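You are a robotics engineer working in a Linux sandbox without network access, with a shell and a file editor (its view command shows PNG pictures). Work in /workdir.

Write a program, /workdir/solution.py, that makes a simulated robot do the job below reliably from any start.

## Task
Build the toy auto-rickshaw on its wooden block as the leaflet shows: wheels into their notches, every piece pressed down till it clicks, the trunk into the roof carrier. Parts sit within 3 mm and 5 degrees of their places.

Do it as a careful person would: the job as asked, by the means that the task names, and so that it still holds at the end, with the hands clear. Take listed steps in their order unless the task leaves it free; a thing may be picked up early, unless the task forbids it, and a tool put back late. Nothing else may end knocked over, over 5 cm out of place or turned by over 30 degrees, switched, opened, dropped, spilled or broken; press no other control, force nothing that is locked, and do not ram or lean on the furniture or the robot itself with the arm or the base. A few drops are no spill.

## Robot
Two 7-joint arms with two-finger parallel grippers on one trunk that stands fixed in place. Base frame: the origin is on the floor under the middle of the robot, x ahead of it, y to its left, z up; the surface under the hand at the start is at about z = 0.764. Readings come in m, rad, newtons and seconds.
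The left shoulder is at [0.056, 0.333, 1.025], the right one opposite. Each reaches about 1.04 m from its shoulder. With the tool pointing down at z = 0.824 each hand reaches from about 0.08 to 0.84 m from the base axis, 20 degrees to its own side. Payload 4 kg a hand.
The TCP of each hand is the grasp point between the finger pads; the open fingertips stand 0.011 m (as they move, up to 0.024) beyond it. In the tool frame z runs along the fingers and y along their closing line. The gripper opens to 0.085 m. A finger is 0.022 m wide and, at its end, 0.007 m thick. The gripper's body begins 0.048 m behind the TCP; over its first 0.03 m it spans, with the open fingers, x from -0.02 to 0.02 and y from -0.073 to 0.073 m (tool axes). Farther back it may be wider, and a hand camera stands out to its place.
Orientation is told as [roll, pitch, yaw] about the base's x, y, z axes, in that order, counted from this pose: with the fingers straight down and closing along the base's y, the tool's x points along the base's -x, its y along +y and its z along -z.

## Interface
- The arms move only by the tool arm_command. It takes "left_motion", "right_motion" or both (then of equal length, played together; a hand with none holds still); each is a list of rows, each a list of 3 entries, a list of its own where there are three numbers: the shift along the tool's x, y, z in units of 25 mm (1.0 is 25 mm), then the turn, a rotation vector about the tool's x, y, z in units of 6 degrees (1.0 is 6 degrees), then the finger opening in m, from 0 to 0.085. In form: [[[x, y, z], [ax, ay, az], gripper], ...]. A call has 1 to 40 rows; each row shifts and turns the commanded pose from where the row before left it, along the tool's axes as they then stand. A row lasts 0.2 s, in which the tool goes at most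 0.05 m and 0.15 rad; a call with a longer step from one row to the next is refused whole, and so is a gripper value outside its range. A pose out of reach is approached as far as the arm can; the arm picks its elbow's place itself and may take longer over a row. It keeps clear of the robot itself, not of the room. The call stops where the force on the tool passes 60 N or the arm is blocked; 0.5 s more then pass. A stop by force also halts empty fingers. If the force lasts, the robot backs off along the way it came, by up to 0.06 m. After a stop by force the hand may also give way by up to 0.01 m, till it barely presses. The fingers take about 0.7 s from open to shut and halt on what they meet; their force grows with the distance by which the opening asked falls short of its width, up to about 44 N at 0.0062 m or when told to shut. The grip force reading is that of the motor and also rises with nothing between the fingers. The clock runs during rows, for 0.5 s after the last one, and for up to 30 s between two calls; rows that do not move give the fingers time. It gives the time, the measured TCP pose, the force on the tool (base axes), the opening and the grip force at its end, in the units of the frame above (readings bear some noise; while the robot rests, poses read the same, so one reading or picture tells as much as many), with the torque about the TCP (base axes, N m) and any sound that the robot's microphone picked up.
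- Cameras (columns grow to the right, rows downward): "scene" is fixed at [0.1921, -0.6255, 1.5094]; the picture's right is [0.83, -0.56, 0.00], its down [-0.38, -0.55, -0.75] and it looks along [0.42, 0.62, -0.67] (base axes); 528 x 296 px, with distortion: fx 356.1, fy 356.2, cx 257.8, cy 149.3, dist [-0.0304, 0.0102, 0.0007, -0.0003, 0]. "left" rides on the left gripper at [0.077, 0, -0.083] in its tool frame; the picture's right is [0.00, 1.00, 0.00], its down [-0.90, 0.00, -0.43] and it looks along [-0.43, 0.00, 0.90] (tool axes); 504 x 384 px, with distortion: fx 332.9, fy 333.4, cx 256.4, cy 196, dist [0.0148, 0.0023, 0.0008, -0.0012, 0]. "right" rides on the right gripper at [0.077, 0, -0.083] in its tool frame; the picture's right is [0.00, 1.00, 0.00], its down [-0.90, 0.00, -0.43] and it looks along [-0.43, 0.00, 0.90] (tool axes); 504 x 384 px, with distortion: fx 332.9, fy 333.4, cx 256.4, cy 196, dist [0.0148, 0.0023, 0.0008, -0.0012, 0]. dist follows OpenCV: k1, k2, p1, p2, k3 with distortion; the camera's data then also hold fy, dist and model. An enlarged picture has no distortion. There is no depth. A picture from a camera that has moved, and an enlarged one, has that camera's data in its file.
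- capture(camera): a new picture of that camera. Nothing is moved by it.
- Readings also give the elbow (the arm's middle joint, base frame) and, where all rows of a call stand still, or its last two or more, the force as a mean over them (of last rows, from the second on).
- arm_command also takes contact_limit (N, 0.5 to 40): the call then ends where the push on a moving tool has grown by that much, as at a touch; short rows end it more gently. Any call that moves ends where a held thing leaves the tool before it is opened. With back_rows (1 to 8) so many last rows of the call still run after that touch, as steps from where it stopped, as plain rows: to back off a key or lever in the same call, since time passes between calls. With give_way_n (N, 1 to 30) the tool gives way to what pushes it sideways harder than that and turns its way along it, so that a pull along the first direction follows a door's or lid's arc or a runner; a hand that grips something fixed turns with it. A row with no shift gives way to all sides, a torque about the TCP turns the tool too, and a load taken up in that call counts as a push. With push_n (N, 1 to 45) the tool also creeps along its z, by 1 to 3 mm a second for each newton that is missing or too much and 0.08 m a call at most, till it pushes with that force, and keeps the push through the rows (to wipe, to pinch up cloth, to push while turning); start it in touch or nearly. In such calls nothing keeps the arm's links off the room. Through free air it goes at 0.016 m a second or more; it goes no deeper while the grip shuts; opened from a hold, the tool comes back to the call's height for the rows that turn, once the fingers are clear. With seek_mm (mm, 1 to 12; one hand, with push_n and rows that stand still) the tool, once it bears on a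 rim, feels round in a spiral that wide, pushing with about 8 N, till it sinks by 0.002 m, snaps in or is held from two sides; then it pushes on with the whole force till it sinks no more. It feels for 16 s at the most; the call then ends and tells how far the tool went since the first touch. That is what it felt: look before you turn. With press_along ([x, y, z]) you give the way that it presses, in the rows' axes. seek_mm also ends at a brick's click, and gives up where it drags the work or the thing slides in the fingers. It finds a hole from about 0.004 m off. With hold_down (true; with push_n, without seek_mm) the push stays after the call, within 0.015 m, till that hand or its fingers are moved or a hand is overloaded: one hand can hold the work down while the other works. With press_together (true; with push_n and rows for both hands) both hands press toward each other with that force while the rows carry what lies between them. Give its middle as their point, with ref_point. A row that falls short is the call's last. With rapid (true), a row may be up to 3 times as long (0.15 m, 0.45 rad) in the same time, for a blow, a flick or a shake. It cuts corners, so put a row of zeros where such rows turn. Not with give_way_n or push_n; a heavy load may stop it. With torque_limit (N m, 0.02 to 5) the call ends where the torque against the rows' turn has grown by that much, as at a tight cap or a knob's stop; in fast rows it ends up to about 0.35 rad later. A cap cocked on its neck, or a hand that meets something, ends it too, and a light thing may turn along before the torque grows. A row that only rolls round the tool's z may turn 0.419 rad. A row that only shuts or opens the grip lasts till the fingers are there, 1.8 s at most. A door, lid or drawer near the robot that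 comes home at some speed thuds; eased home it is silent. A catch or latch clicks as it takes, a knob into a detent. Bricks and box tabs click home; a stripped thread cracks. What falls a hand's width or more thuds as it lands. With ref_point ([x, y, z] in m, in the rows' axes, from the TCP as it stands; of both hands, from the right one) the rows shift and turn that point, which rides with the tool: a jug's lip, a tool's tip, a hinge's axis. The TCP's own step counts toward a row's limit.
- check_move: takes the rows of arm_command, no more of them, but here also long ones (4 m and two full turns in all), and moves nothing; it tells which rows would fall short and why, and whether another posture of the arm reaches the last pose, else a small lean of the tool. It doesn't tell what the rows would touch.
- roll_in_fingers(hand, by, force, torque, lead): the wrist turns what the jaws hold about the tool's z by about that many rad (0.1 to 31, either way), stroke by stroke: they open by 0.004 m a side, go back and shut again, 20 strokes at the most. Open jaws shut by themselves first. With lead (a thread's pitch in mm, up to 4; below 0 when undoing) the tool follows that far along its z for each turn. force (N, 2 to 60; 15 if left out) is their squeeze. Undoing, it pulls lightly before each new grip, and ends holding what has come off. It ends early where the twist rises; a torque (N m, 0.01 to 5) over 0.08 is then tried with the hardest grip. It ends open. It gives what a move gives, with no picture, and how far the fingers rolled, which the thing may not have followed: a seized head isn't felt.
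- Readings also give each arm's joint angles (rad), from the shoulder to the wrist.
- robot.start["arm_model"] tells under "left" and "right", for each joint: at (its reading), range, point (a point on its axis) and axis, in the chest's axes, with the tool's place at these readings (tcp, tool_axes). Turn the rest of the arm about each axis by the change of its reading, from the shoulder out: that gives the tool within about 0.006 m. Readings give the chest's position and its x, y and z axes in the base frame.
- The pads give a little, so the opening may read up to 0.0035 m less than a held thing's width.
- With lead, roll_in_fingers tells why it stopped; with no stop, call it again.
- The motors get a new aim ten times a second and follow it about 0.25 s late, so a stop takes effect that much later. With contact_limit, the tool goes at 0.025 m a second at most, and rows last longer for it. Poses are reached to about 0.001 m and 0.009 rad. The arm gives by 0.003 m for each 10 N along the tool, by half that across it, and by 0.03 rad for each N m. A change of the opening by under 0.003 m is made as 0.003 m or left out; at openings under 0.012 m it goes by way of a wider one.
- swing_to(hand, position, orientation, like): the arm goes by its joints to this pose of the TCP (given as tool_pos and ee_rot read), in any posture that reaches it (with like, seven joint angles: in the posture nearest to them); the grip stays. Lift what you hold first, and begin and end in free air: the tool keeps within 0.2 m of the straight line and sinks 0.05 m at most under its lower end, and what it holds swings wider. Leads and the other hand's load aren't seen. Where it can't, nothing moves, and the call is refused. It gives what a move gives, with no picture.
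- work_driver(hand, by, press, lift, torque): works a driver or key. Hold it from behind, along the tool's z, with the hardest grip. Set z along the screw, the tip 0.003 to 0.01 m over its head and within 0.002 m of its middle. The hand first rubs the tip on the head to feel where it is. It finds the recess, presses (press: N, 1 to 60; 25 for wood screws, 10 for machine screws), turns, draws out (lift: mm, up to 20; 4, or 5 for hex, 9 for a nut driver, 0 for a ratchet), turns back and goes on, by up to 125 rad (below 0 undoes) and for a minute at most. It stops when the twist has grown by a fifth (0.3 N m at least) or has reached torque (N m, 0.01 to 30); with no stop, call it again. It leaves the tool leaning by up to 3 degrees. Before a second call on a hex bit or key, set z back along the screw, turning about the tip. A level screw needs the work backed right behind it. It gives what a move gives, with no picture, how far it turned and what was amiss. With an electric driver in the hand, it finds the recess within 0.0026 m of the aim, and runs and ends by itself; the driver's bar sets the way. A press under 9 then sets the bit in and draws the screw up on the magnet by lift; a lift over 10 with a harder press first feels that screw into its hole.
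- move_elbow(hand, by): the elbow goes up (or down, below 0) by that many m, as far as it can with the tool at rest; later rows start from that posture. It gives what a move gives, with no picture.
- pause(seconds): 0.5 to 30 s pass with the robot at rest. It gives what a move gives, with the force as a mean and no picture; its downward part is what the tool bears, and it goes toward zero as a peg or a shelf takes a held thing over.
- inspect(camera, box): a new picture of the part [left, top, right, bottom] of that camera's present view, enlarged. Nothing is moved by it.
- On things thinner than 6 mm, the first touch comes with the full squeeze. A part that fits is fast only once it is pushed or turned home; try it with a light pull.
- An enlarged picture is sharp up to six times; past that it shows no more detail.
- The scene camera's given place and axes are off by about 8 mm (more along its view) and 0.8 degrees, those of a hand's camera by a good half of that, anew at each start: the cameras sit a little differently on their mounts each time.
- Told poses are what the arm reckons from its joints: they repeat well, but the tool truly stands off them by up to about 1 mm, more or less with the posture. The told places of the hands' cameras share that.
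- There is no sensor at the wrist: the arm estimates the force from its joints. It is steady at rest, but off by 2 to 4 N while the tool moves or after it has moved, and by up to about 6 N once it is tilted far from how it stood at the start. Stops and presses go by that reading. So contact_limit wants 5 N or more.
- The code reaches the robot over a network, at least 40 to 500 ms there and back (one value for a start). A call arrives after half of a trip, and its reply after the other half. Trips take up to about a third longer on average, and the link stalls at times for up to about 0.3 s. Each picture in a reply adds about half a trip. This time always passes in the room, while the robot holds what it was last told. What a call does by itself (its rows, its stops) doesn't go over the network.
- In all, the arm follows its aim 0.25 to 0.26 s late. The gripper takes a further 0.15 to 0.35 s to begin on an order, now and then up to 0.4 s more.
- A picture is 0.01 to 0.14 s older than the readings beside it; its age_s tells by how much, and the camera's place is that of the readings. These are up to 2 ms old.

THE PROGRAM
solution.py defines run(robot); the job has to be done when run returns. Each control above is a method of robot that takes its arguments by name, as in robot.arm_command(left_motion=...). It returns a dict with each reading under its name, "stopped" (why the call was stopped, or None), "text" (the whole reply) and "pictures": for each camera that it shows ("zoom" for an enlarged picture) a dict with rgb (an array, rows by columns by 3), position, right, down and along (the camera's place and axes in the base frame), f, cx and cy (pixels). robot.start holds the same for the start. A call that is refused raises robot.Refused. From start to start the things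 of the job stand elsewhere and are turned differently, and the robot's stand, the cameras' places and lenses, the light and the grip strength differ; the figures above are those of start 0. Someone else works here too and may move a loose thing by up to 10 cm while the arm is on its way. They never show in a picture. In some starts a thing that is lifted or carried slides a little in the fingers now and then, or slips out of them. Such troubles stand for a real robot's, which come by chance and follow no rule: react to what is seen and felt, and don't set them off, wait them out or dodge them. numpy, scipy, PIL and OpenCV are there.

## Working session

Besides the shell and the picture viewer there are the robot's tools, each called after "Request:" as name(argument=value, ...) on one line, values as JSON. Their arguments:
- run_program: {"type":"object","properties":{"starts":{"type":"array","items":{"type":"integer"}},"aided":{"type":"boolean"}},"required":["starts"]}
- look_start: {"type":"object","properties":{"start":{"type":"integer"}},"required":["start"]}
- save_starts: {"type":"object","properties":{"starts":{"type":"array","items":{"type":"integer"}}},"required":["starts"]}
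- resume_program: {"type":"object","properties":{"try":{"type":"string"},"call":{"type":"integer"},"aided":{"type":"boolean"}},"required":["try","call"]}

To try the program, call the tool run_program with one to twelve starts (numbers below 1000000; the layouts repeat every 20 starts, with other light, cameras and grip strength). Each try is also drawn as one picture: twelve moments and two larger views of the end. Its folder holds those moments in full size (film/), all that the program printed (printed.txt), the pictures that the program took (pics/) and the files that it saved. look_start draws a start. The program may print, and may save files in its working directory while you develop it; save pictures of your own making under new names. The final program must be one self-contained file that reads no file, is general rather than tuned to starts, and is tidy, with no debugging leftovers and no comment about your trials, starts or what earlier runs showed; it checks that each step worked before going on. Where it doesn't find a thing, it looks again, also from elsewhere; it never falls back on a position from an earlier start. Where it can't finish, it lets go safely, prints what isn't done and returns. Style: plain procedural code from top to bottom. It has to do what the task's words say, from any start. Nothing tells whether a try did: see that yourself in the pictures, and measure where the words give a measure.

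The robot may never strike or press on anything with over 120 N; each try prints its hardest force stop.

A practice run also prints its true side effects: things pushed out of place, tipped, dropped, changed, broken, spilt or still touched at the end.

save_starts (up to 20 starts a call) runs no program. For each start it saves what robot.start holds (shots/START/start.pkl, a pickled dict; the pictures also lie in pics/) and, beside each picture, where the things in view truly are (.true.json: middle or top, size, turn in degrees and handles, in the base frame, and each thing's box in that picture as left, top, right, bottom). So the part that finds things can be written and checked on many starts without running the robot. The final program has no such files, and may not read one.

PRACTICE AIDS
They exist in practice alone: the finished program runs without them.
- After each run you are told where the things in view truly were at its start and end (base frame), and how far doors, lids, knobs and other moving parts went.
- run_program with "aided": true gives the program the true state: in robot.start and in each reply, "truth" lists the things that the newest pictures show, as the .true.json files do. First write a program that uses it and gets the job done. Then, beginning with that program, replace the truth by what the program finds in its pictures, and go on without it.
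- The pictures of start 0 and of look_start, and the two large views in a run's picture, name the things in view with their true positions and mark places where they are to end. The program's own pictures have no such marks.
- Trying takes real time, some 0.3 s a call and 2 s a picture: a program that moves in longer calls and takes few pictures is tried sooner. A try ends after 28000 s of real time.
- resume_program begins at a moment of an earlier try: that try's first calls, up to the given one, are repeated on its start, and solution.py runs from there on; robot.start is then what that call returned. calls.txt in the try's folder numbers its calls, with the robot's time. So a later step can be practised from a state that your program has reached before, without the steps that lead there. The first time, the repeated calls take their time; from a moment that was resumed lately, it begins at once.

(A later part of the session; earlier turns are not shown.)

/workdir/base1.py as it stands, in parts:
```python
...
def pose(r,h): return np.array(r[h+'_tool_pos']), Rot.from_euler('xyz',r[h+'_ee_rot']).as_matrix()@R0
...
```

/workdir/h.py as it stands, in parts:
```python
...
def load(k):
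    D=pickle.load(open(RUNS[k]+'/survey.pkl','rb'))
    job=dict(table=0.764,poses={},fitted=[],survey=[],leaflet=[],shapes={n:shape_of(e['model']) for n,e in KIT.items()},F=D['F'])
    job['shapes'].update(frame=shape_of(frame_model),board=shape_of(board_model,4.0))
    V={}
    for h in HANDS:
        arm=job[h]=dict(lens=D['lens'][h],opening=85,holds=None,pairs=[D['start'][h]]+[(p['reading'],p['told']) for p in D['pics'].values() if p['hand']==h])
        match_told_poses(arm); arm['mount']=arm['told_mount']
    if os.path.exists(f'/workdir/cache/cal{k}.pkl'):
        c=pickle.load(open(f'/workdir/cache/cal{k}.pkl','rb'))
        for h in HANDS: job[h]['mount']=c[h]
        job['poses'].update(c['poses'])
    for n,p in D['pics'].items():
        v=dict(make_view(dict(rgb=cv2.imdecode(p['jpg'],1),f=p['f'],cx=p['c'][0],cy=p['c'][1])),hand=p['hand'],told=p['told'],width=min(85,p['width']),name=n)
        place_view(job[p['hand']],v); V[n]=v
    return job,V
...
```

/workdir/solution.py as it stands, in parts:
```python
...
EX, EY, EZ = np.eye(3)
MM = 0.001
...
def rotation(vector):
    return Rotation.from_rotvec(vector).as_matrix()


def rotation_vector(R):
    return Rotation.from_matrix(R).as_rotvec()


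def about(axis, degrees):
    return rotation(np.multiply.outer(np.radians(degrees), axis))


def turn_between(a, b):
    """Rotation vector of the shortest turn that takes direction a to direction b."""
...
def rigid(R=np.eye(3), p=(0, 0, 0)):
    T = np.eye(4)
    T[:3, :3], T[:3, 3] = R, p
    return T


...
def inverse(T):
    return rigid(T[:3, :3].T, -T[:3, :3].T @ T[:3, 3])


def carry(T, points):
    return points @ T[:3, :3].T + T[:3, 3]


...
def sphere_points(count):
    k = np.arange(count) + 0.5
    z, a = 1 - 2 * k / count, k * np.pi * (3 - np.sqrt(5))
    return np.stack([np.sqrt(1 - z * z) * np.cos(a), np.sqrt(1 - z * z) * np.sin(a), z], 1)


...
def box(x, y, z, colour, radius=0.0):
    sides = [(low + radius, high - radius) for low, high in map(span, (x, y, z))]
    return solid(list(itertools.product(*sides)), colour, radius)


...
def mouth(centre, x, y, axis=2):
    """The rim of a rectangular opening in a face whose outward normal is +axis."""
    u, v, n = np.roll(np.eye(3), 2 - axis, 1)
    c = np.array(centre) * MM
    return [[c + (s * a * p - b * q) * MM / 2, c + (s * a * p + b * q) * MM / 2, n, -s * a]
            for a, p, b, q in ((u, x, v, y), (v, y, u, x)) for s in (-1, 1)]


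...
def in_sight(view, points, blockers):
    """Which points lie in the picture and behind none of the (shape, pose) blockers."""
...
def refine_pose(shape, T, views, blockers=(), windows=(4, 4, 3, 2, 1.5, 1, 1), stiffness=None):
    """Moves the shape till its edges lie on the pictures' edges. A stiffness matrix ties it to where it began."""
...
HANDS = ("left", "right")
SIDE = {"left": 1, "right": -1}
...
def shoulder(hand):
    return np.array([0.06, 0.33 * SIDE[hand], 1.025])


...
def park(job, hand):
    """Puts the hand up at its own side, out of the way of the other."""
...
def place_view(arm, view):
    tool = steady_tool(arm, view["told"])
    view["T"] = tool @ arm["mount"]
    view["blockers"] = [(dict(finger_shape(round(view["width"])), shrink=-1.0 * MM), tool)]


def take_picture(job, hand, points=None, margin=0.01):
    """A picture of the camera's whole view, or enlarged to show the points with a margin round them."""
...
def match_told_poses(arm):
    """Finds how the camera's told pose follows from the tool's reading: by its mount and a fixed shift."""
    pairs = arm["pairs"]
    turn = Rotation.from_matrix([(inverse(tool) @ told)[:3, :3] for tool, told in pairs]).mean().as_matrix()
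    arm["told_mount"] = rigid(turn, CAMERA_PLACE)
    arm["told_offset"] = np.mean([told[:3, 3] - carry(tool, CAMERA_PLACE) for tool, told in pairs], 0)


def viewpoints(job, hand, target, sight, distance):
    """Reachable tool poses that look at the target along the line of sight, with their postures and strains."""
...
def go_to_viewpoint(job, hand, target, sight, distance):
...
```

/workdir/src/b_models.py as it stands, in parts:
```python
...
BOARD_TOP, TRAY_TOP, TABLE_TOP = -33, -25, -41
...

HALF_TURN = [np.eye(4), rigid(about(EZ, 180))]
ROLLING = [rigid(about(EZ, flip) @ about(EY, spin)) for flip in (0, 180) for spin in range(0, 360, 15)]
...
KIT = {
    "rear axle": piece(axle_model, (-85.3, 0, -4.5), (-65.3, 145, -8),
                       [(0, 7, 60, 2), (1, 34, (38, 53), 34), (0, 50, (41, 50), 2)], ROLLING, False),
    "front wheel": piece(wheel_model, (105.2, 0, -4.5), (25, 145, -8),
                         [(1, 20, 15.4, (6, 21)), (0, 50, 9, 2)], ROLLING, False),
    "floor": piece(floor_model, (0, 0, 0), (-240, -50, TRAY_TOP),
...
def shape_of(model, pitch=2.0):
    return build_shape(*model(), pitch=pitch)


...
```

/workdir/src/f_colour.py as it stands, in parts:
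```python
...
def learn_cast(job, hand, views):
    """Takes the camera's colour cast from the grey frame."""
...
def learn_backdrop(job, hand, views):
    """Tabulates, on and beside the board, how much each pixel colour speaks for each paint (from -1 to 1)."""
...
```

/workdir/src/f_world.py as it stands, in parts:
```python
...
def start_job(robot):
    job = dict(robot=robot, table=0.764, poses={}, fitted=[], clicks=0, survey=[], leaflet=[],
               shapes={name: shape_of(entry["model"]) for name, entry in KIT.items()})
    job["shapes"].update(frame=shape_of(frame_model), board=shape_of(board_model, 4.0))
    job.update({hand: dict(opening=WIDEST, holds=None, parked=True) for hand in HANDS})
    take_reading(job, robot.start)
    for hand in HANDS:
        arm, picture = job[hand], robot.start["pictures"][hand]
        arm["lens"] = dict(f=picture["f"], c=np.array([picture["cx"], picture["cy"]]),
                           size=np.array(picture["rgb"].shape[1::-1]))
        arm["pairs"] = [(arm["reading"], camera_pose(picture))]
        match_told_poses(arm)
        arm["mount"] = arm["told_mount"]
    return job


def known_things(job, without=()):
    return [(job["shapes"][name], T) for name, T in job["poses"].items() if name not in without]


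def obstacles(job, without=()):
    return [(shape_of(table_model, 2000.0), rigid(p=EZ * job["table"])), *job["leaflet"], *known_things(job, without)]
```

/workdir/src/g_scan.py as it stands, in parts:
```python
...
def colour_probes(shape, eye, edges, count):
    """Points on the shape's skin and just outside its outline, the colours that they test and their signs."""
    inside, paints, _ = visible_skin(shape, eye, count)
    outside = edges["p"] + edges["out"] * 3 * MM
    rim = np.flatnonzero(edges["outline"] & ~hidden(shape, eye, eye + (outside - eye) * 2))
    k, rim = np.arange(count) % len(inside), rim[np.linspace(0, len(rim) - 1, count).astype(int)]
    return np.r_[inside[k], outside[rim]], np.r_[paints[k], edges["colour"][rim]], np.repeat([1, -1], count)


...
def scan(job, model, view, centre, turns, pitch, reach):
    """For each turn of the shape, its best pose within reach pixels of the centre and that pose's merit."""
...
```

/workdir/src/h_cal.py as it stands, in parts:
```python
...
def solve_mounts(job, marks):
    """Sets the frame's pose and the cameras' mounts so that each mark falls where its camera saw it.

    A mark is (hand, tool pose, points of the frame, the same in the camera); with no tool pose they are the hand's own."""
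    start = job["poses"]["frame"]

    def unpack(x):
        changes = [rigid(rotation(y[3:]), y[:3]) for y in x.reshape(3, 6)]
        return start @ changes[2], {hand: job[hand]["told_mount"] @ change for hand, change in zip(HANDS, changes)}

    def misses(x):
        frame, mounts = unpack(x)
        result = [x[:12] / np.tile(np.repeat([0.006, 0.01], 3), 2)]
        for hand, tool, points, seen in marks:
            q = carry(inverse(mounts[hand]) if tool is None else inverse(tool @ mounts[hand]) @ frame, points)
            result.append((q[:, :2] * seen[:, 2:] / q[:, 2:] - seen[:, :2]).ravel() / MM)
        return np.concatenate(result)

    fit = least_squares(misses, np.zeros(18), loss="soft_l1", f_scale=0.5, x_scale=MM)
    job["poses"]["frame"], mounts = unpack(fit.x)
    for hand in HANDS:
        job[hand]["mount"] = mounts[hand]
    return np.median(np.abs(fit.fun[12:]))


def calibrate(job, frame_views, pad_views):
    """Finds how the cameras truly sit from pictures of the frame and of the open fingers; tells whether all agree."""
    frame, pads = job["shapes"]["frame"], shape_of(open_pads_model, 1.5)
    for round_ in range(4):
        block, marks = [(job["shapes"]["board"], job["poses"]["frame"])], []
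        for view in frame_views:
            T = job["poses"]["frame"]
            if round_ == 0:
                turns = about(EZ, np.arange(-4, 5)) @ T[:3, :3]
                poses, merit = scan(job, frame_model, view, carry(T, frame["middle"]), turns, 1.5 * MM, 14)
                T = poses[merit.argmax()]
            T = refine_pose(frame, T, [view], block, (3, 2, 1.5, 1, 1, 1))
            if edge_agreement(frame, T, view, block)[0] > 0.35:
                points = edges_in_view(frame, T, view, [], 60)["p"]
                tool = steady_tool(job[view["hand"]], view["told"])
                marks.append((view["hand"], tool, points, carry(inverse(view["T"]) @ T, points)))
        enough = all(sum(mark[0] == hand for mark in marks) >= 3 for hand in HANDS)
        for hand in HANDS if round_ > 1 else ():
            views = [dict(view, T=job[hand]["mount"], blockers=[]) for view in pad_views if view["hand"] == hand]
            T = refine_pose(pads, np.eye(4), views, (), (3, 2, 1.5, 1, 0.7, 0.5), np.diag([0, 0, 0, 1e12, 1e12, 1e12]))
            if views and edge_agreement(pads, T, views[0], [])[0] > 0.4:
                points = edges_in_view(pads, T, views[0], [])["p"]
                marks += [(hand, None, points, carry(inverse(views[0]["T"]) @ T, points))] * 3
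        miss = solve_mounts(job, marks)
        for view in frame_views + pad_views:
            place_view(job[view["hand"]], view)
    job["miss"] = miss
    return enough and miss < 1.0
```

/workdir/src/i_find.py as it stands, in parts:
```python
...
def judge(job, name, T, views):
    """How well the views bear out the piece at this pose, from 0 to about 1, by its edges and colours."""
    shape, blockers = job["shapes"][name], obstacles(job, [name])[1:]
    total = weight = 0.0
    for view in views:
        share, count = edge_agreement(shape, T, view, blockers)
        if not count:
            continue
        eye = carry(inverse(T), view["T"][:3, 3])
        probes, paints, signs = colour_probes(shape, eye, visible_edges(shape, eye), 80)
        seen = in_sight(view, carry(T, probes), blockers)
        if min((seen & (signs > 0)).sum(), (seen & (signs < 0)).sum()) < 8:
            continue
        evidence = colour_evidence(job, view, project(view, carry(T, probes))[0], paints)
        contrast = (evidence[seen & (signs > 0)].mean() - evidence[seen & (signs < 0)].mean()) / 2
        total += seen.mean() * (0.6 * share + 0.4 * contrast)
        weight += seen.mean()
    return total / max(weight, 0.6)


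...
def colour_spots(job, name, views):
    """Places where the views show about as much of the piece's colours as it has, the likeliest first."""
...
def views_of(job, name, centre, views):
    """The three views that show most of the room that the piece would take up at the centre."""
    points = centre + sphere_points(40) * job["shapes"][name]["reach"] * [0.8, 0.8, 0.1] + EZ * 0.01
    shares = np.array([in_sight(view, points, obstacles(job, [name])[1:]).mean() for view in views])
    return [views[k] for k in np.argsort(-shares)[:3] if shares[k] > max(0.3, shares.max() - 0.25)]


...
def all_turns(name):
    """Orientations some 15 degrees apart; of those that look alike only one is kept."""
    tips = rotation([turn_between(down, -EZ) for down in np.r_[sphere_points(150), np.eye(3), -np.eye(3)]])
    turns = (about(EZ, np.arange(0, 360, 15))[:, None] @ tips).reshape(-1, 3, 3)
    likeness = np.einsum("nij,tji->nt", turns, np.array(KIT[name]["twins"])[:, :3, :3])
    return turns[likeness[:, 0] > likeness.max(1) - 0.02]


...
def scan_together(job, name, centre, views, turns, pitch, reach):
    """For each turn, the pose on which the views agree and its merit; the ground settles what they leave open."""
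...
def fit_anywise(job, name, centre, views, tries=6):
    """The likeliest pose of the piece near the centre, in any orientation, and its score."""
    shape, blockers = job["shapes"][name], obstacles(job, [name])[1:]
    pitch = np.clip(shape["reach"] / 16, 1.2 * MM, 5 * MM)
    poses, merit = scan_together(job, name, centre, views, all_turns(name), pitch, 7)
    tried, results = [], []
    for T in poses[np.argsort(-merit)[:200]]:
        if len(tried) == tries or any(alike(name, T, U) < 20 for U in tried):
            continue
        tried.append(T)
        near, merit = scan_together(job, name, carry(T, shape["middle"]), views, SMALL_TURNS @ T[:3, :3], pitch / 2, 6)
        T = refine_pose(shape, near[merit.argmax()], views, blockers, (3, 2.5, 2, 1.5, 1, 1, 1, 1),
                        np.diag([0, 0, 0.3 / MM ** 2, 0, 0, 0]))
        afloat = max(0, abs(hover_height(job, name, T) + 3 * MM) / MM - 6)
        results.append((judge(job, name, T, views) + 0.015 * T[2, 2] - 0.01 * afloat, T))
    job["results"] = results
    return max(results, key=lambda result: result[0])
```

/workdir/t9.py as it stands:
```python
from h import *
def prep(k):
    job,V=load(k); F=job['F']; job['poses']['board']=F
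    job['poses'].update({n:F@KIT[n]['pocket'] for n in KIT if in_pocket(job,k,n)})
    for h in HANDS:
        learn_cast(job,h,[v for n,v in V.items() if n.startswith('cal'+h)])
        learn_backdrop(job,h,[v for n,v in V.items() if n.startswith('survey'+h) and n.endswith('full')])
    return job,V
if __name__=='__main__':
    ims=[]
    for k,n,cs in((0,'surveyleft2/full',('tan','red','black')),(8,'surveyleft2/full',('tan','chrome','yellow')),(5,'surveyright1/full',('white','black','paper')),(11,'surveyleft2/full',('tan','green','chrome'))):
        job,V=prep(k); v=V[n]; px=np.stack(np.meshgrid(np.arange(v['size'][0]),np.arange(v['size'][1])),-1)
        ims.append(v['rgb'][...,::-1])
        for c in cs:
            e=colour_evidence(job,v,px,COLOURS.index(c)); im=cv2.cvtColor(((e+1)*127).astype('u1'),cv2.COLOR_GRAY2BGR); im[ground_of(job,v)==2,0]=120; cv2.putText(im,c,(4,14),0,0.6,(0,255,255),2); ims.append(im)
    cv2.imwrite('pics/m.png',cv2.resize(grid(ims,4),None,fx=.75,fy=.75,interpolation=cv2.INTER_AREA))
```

```bash
cd /workdir
python - <<'EOF'
s=open('src/b_models.py').read()
s=s.replace('''HALF_TURN = [''','''def leaflet_model():
    """The sheet as if it lay flat, its lower edge along x."""
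    cells = [mouth((x, y, 0), 101.6, 88.4) for x in (-152.4, -50.8, 50.8, 152.4) for y in (51.2, 139.6, 228)]
    return [box(423, (-1, 299), (-4, 0), "paper")], [rim for cell in cells for rim in cell]


HALF_TURN = [''')
open('src/b_models.py','w').write(s)
s=open('src/g_scan.py').read()
s=s.replace('edges["out"] * 3 * MM','edges["out"] * np.clip(shape["reach"] / 25, 2 * MM, 10 * MM)')
open('src/g_scan.py','w').write(s)
s=open('src/i_find.py').read()
s=s.replace('''    poses, merit = scan_together(job, name, centre, views, all_turns(name), pitch, 7)''','''    turns = all_turns(name)
    poses, merit = scan_together(job, name, centre, views, turns, pitch, 7 if len(turns) > 500 else 18)''')
s=s.replace('obstacles(job, [name])[1:]','known_things(job, [name])')
open('src/i_find.py','w').write(s)
s=open('src/f_world.py').read()
s=s.replace('survey=[], leaflet=[],','survey=[],').replace('board=shape_of(board_model, 4.0))','board=shape_of(board_model, 4.0), leaflet=shape_of(leaflet_model, 6.0))').replace('*job["leaflet"], ','')
open('src/f_world.py','w').write(s)
s=open('h.py').read()
s=s.replace("board=shape_of(board_model,4.0))","board=shape_of(board_model,4.0),leaflet=shape_of(leaflet_model,6.0))"); open('h.py','w').write(s)
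s=open('src/h_cal.py').read()
s=s.replace('''    job["miss"] = miss
    return enough and miss < 1.0''','''    return enough and miss < 1.5''').replace("return np.median(np.abs(fit.fun[12:]))","return np.quantile(np.abs(fit.fun[12:]), 0.9)")
open('src/h_cal.py','w').write(s)
EOF
cat > src/j_survey.py <<'EOF'
# ---------------------------------------------------------------- looking the table over

def slanted(azimuth, tilt):
    """The direction that points down, leaning by the tilt toward the azimuth (degrees)."""
    return about(EZ, azimuth) @ about(EY, -tilt) @ -EZ


def levelled(T):
    return rigid(about(EZ, np.degrees(np.arctan2(T[1, 0] - T[0, 1], T[0, 0] + T[1, 1]))), T[:3, 3])


def stiffness_of(shift, lift, tilt, spin):
    """Ties a fit to its start, by how far it may be off: sideways and in height (mm), in tilt and spin (degrees)."""
    return np.diag(1 / np.r_[np.array([shift, shift, lift]) * MM, np.radians([tilt, tilt, spin])] ** 2) * 8


def find_frame(job):
    """Looks for the frame from one place after another."""
    for x, y in ((0.55, 0), (0.55, -0.25), (0.55, 0.25), (0.72, 0), (0.4, 0), (0.55, -0.45), (0.55, 0.45)):
        hand, centre = "left" if y > 0 else "right", np.array([x, y, job["table"] + 0.033])
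        if go_to_viewpoint(job, hand, centre, -EZ, 0.44):
            view = take_picture(job, hand)
            poses, merit = scan(job, frame_model, view, centre, about(EZ, np.arange(0, 360, 3)), 3 * MM, 55)
            if merit.max() > 0.22:
                job["poses"]["frame"] = job["poses"]["board"] = poses[merit.argmax()]
                return True
    return False


def survey(job, hand):
    """Pictures from above of this hand's half of the board and of the table round it."""
    board, views = job["poses"]["board"], []
    side = np.sign(board[1, 0]) * SIDE[hand]
    for x, y in ((120, -30), (120, 190), (360, 190), (360, -30)):
        target = carry(board, np.array([side * x, y, TABLE_TOP]) * MM)
        outward = np.degrees(np.arctan2(*(target - shoulder(hand))[1::-1]))
        if any(go_to_viewpoint(job, hand, target, slanted(outward, tilt), 0.40) for tilt in (0, 15, 30)):
            views.append(take_picture(job, hand))
    return views


def frame_pictures(job, hand):
    """Close pictures of the frame from five sides."""
    frame, views = job["poses"]["frame"], []
    outward = np.degrees(np.arctan2(*(frame[:3, 3] - shoulder(hand))[1::-1]))
    for azimuth, tilt in ((0, 0), (75, 35), (0, 42), (-75, 35), (180, 18)):
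        if go_to_viewpoint(job, hand, frame[:3, 3], slanted(outward + azimuth, tilt), 0.27):
            views.append(take_picture(job, hand, carry(frame, job["shapes"]["frame"]["hull"]), 0.02))
    return views


def leaflet_picture(job, hand):
    board = job["poses"]["board"]
    target, behind = carry(board, np.array([0, 300, 30]) * MM), np.degrees(np.arctan2(board[1, 1], board[0, 1]))
    reached = any(go_to_viewpoint(job, hand, target, slanted(behind, tilt), 0.52) for tilt in (35, 45, 25))
    return [take_picture(job, hand)] if reached else []


def find_leaflet(job, views):
    """Finds the leaflet that stands behind the board, so that the hands keep off it."""
    shape, board = job["shapes"]["leaflet"], job["poses"]["board"]
    turns = about(EZ, np.arange(-20, 21, 2)) @ board[:3, :3] @ about(EX, 60)
    found = []
    for view, x, y in itertools.product(views, range(-180, 181, 60), range(280, 461, 60)):
        centre = carry(board, np.array([x, y, TABLE_TOP + 128]) * MM)
        poses, merit = scan(job, leaflet_model, view, centre, turns, 5 * MM, 7)
        found.append((merit.max(), poses[merit.argmax()]))
    if found:
        T = max(found, key=lambda entry: entry[0])[1]
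        T = refine_pose(shape, T, views, (), (10, 8, 6, 4, 3, 3), stiffness_of(30, 1, 0.3, 5))
        if judge(job, "leaflet", T, views) > 0.2:
            job["poses"]["leaflet"] = T


def get_bearings(job):
    """Finds the frame, calibrates the cameras on it and surveys the table; tells whether that worked."""
    park(job, "left")
    if not find_frame(job):
        return False
    job["poses"].update({name: job["poses"]["board"] @ entry["pocket"] for name, entry in KIT.items()})
    close, wide, ahead = [], [], []
    for hand in ("right", "left"):
        close += frame_pictures(job, hand)
        ahead += leaflet_picture(job, hand)
        wide += survey(job, hand)
        match_told_poses(job[hand])
    for view in close + wide + ahead:
        place_view(job[view["hand"]], view)
    if not calibrate(job, close, wide + ahead):
        return False
    frame = job["poses"]["frame"] = levelled(job["poses"]["frame"])
    board = refine_pose(job["shapes"]["board"], frame, wide, known_things(job, ["board"]), (6, 5, 4, 3, 2, 2),
                        stiffness_of(0.5, 0.05, 0.01, 2))
    job["poses"]["board"], job["table"] = levelled(board), board[2, 3] + TABLE_TOP * MM
    job["poses"].update({name: job["poses"]["board"] @ entry["pocket"] for name, entry in KIT.items()})
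    for hand in HANDS:
        learn_cast(job, hand, [view for view in close if view["hand"] == hand])
        learn_backdrop(job, hand, [view for view in wide if view["hand"] == hand])
    find_leaflet(job, ahead)
    job["survey"] = wide + ahead
    for name in KIT:
        T = refine_pose(job["shapes"][name], job["poses"][name], wide, known_things(job, [name]), (3, 2, 1.5, 1),
                        stiffness_of(2, 0.3, 0.2, 1))
        if judge(job, name, T, wide) > 0.33:
            job["poses"][name] = T
        else:
            del job["poses"][name]
    return True


def nearer_hands(place):
    return sorted(HANDS, key=lambda hand: np.linalg.norm(place - shoulder(hand)))


def close_pictures(job, hand, name, centre, count=3):
    """Enlarged pictures of the room round the centre, from sides that lie well apart and have a free view."""
    radius, things = job["shapes"][name]["reach"] + 0.012, known_things(job, [name])
    points = centre + sphere_points(40) * radius * [0.5, 0.5, 0.1]
    distance = 0.2 + radius
    sights = np.array([-EZ] + [slanted(azimuth, tilt) for azimuth in range(0, 360, 30) for tilt in (25, 45)])
    merit = []
    for sight in sights:
        strain = viewpoints(job, hand, centre, sight, distance)[2]
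        eye = rigid(rotation(turn_between(EZ, sight)), centre - sight * distance)
        free = in_sight(dict(job[hand]["lens"], T=eye), points, things).mean()
        merit.append(2 * free - 0.3 * strain.min() if len(strain) else -np.inf)
    merit, views, apart = np.array(merit), [], np.full(len(sights), 1.0)
    while len(views) < count and merit.max() > 0.6:
        k = (merit + apart).argmax()
        merit[k] = -np.inf
        if go_to_viewpoint(job, hand, centre, sights[k], distance):
            views.append(take_picture(job, hand, centre + sphere_points(40) * radius, 0))
            apart = np.minimum(apart, np.linalg.norm(sights - sights[k], axis=1))
    return views


def study(job, name, centre):
    """Looks closely at a place where the piece may lie; if it does, notes its pose."""
    for hand in nearer_hands(centre):
        views = close_pictures(job, hand, name, centre)
        if len(views) > 1:
            score, T = fit_anywise(job, name, centre, views, 10)
            if score > 0.38:
                job["poses"][name] = T
            return score > 0.38
    return False


def locate(job, name, views):
    """Searches the wide views for the piece and checks the likeliest places from close by."""
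    job["poses"].pop(name, None)
    guesses = []
    for centre in colour_spots(job, name, views)[:4]:
        if showing := views_of(job, name, centre, views):
            guesses.append(fit_anywise(job, name, centre, showing, 4))
            if guesses[-1][0] > 0.55:
                break
    guesses.sort(key=lambda guess: -guess[0])
    return any(study(job, name, carry(T, job["shapes"][name]["middle"])) for score, T in guesses[:3] if score > 0.25)
EOF
cat > x_dev.py <<'EOF'
import pickle,time,traceback
_log=open('log.txt','w'); _t0=time.time(); _store=[]; _job=[None]; _depth=[0]
def _fmt(a):
    if isinstance(a,np.ndarray):
        if a.shape==(4,4):
            B=_job[0]['poses'].get('board',np.eye(4)) if _job[0] else np.eye(4); D=inverse(B)@a
            return '<%.1f %.1f %.1f|%.1f %.1f %.1f>'%(*D[:3,3]*1000,*Rotation.from_matrix(D[:3,:3]).as_euler('xyz',degrees=True))
        return str(np.round(a,3).tolist()) if a.size<=7 else 'arr%s'%(a.shape,)
    if isinstance(a,dict): return '' if 'poses' in a else 'v%d'%a['id'] if 'id' in a else '{%s}'%' '.join('%s:%s'%(k,_fmt(v)) for k,v in a.items()) if len(a)<10 else 'dict'
    if isinstance(a,(list,tuple)): return '['+' '.join(_fmt(x) for x in a[:8])+']'
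    if isinstance(a,(float,np.floating)): return '%.3g'%a
    return str(a)[:150]
def log(*a): print('%4.0f'%(_job[0] or {}).get('clock',0),' '*_depth[0]+' '.join(_fmt(x) for x in a),file=_log,flush=True)
def _trace(name):
    f=globals()[name]
    def g(*a,**k):
        _depth[0]+=1; t=time.process_time()
        try: r=f(*a,**k)
        finally: _depth[0]-=1
        log(name,*a,*k.values(),'->',r,'(%.0fs)'%(time.process_time()-t) if time.process_time()-t>2 else ''); return r
    globals()[name]=g
_enlarge=enlarge
def enlarge(job,hand,corners):
    v=_enlarge(job,hand,corners); v['id']=len(_store)
    _store.append(dict(jpg=cv2.imencode('.jpg',v['rgb'],[cv2.IMWRITE_JPEG_QUALITY,96,cv2.IMWRITE_JPEG_SAMPLING_FACTOR,cv2.IMWRITE_JPEG_SAMPLING_FACTOR_444])[1],f=v['f'],c=v['c'],told=v['told'],hand=hand,width=v['width'],poses=dict(job['poses']),holds=job[hand]['holds'],grip=job[hand].get('grip'),clock=job.get('clock')))
    return v
_take_reading=take_reading
def take_reading(job,reply):
    _job[0]=job; job['clock']=reply.get('clock',0); job['calls']=job.get('calls',0)+1
    if reply.get('stopped') or 'heard' in reply.get('text',''): log('  !',reply.get('stopped'),[l for l in reply.get('text','').split('\n') if 'heard' in l])
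    if 'truth' in reply: job['truth']=reply['truth']
    return _take_reading(job,reply)
def dump(job):
    keep=lambda arm:{k:v for k,v in arm.items() if k!='evidence'}
    pickle.dump(dict(pics=_store,poses=job['poses'],table=job['table'],survey=[v['id'] for v in job['survey']],**{h:keep(job[h]) for h in HANDS}),open('dump.pkl','wb'))
EOF
cat > x_study.py <<'EOF'
def still_held(job,hand): return True
for _n in 'find_frame frame_pictures leaflet_picture survey solve_mounts calibrate find_leaflet get_bearings close_pictures fit_anywise study locate'.split(): _trace(_n)
def run(robot):
    job=start_job(robot)
    try:
        get_bearings(job); log({n:T for n,T in job['poses'].items() if n in('frame','leaflet')},[n for n in KIT if n not in job['poses']])
        for name in KIT:
            if name not in job['poses']: locate(job,name,job['survey'])
    except Exception: log(''); traceback.print_exc(file=_log); _log.flush()
    dump(job)
EOF
./build.sh x_dev.py x_study.py; python -c "
import ast;ast.parse(open('solution.py').read())"; python - <<'EOF'
from h import *
from t9 import prep
job,V=prep(3); t=time.time(); vs=[V['first/full']]
find_leaflet(job,vs); print(time.time()-t, (inverse(job['F'])@job['poses']['leaflet'])[:3]*[1,1,1,1000] if 'leaflet' in job['poses'] else None)
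wide=[v for n,v in V.items() if n.endswith('full')]
fr=levelled(job['poses']['frame']); b=refine_pose(job["shapes"]["board"], fr, wide, known_things(job, ["board"]), (6, 5, 4, 3, 2, 2),stiffness_of(0.5, 0.05, 0.01, 2))
for T in(fr,b): D=inverse(job['F'])@T; print(D[:3,3]*1000,np.degrees(rotation_vector(D[:3,:3])))
print(slanted(0,30),slanted(90,30))
EOF
```

```text
1.6298112869262695 None
[-0.27  0.56  0.05] [0.   0.   0.66]
[-0.01  0.84  0.04] [-0.   -0.    0.23]
[ 0.5   0.   -0.87] [ 0.    0.5  -0.87]
```

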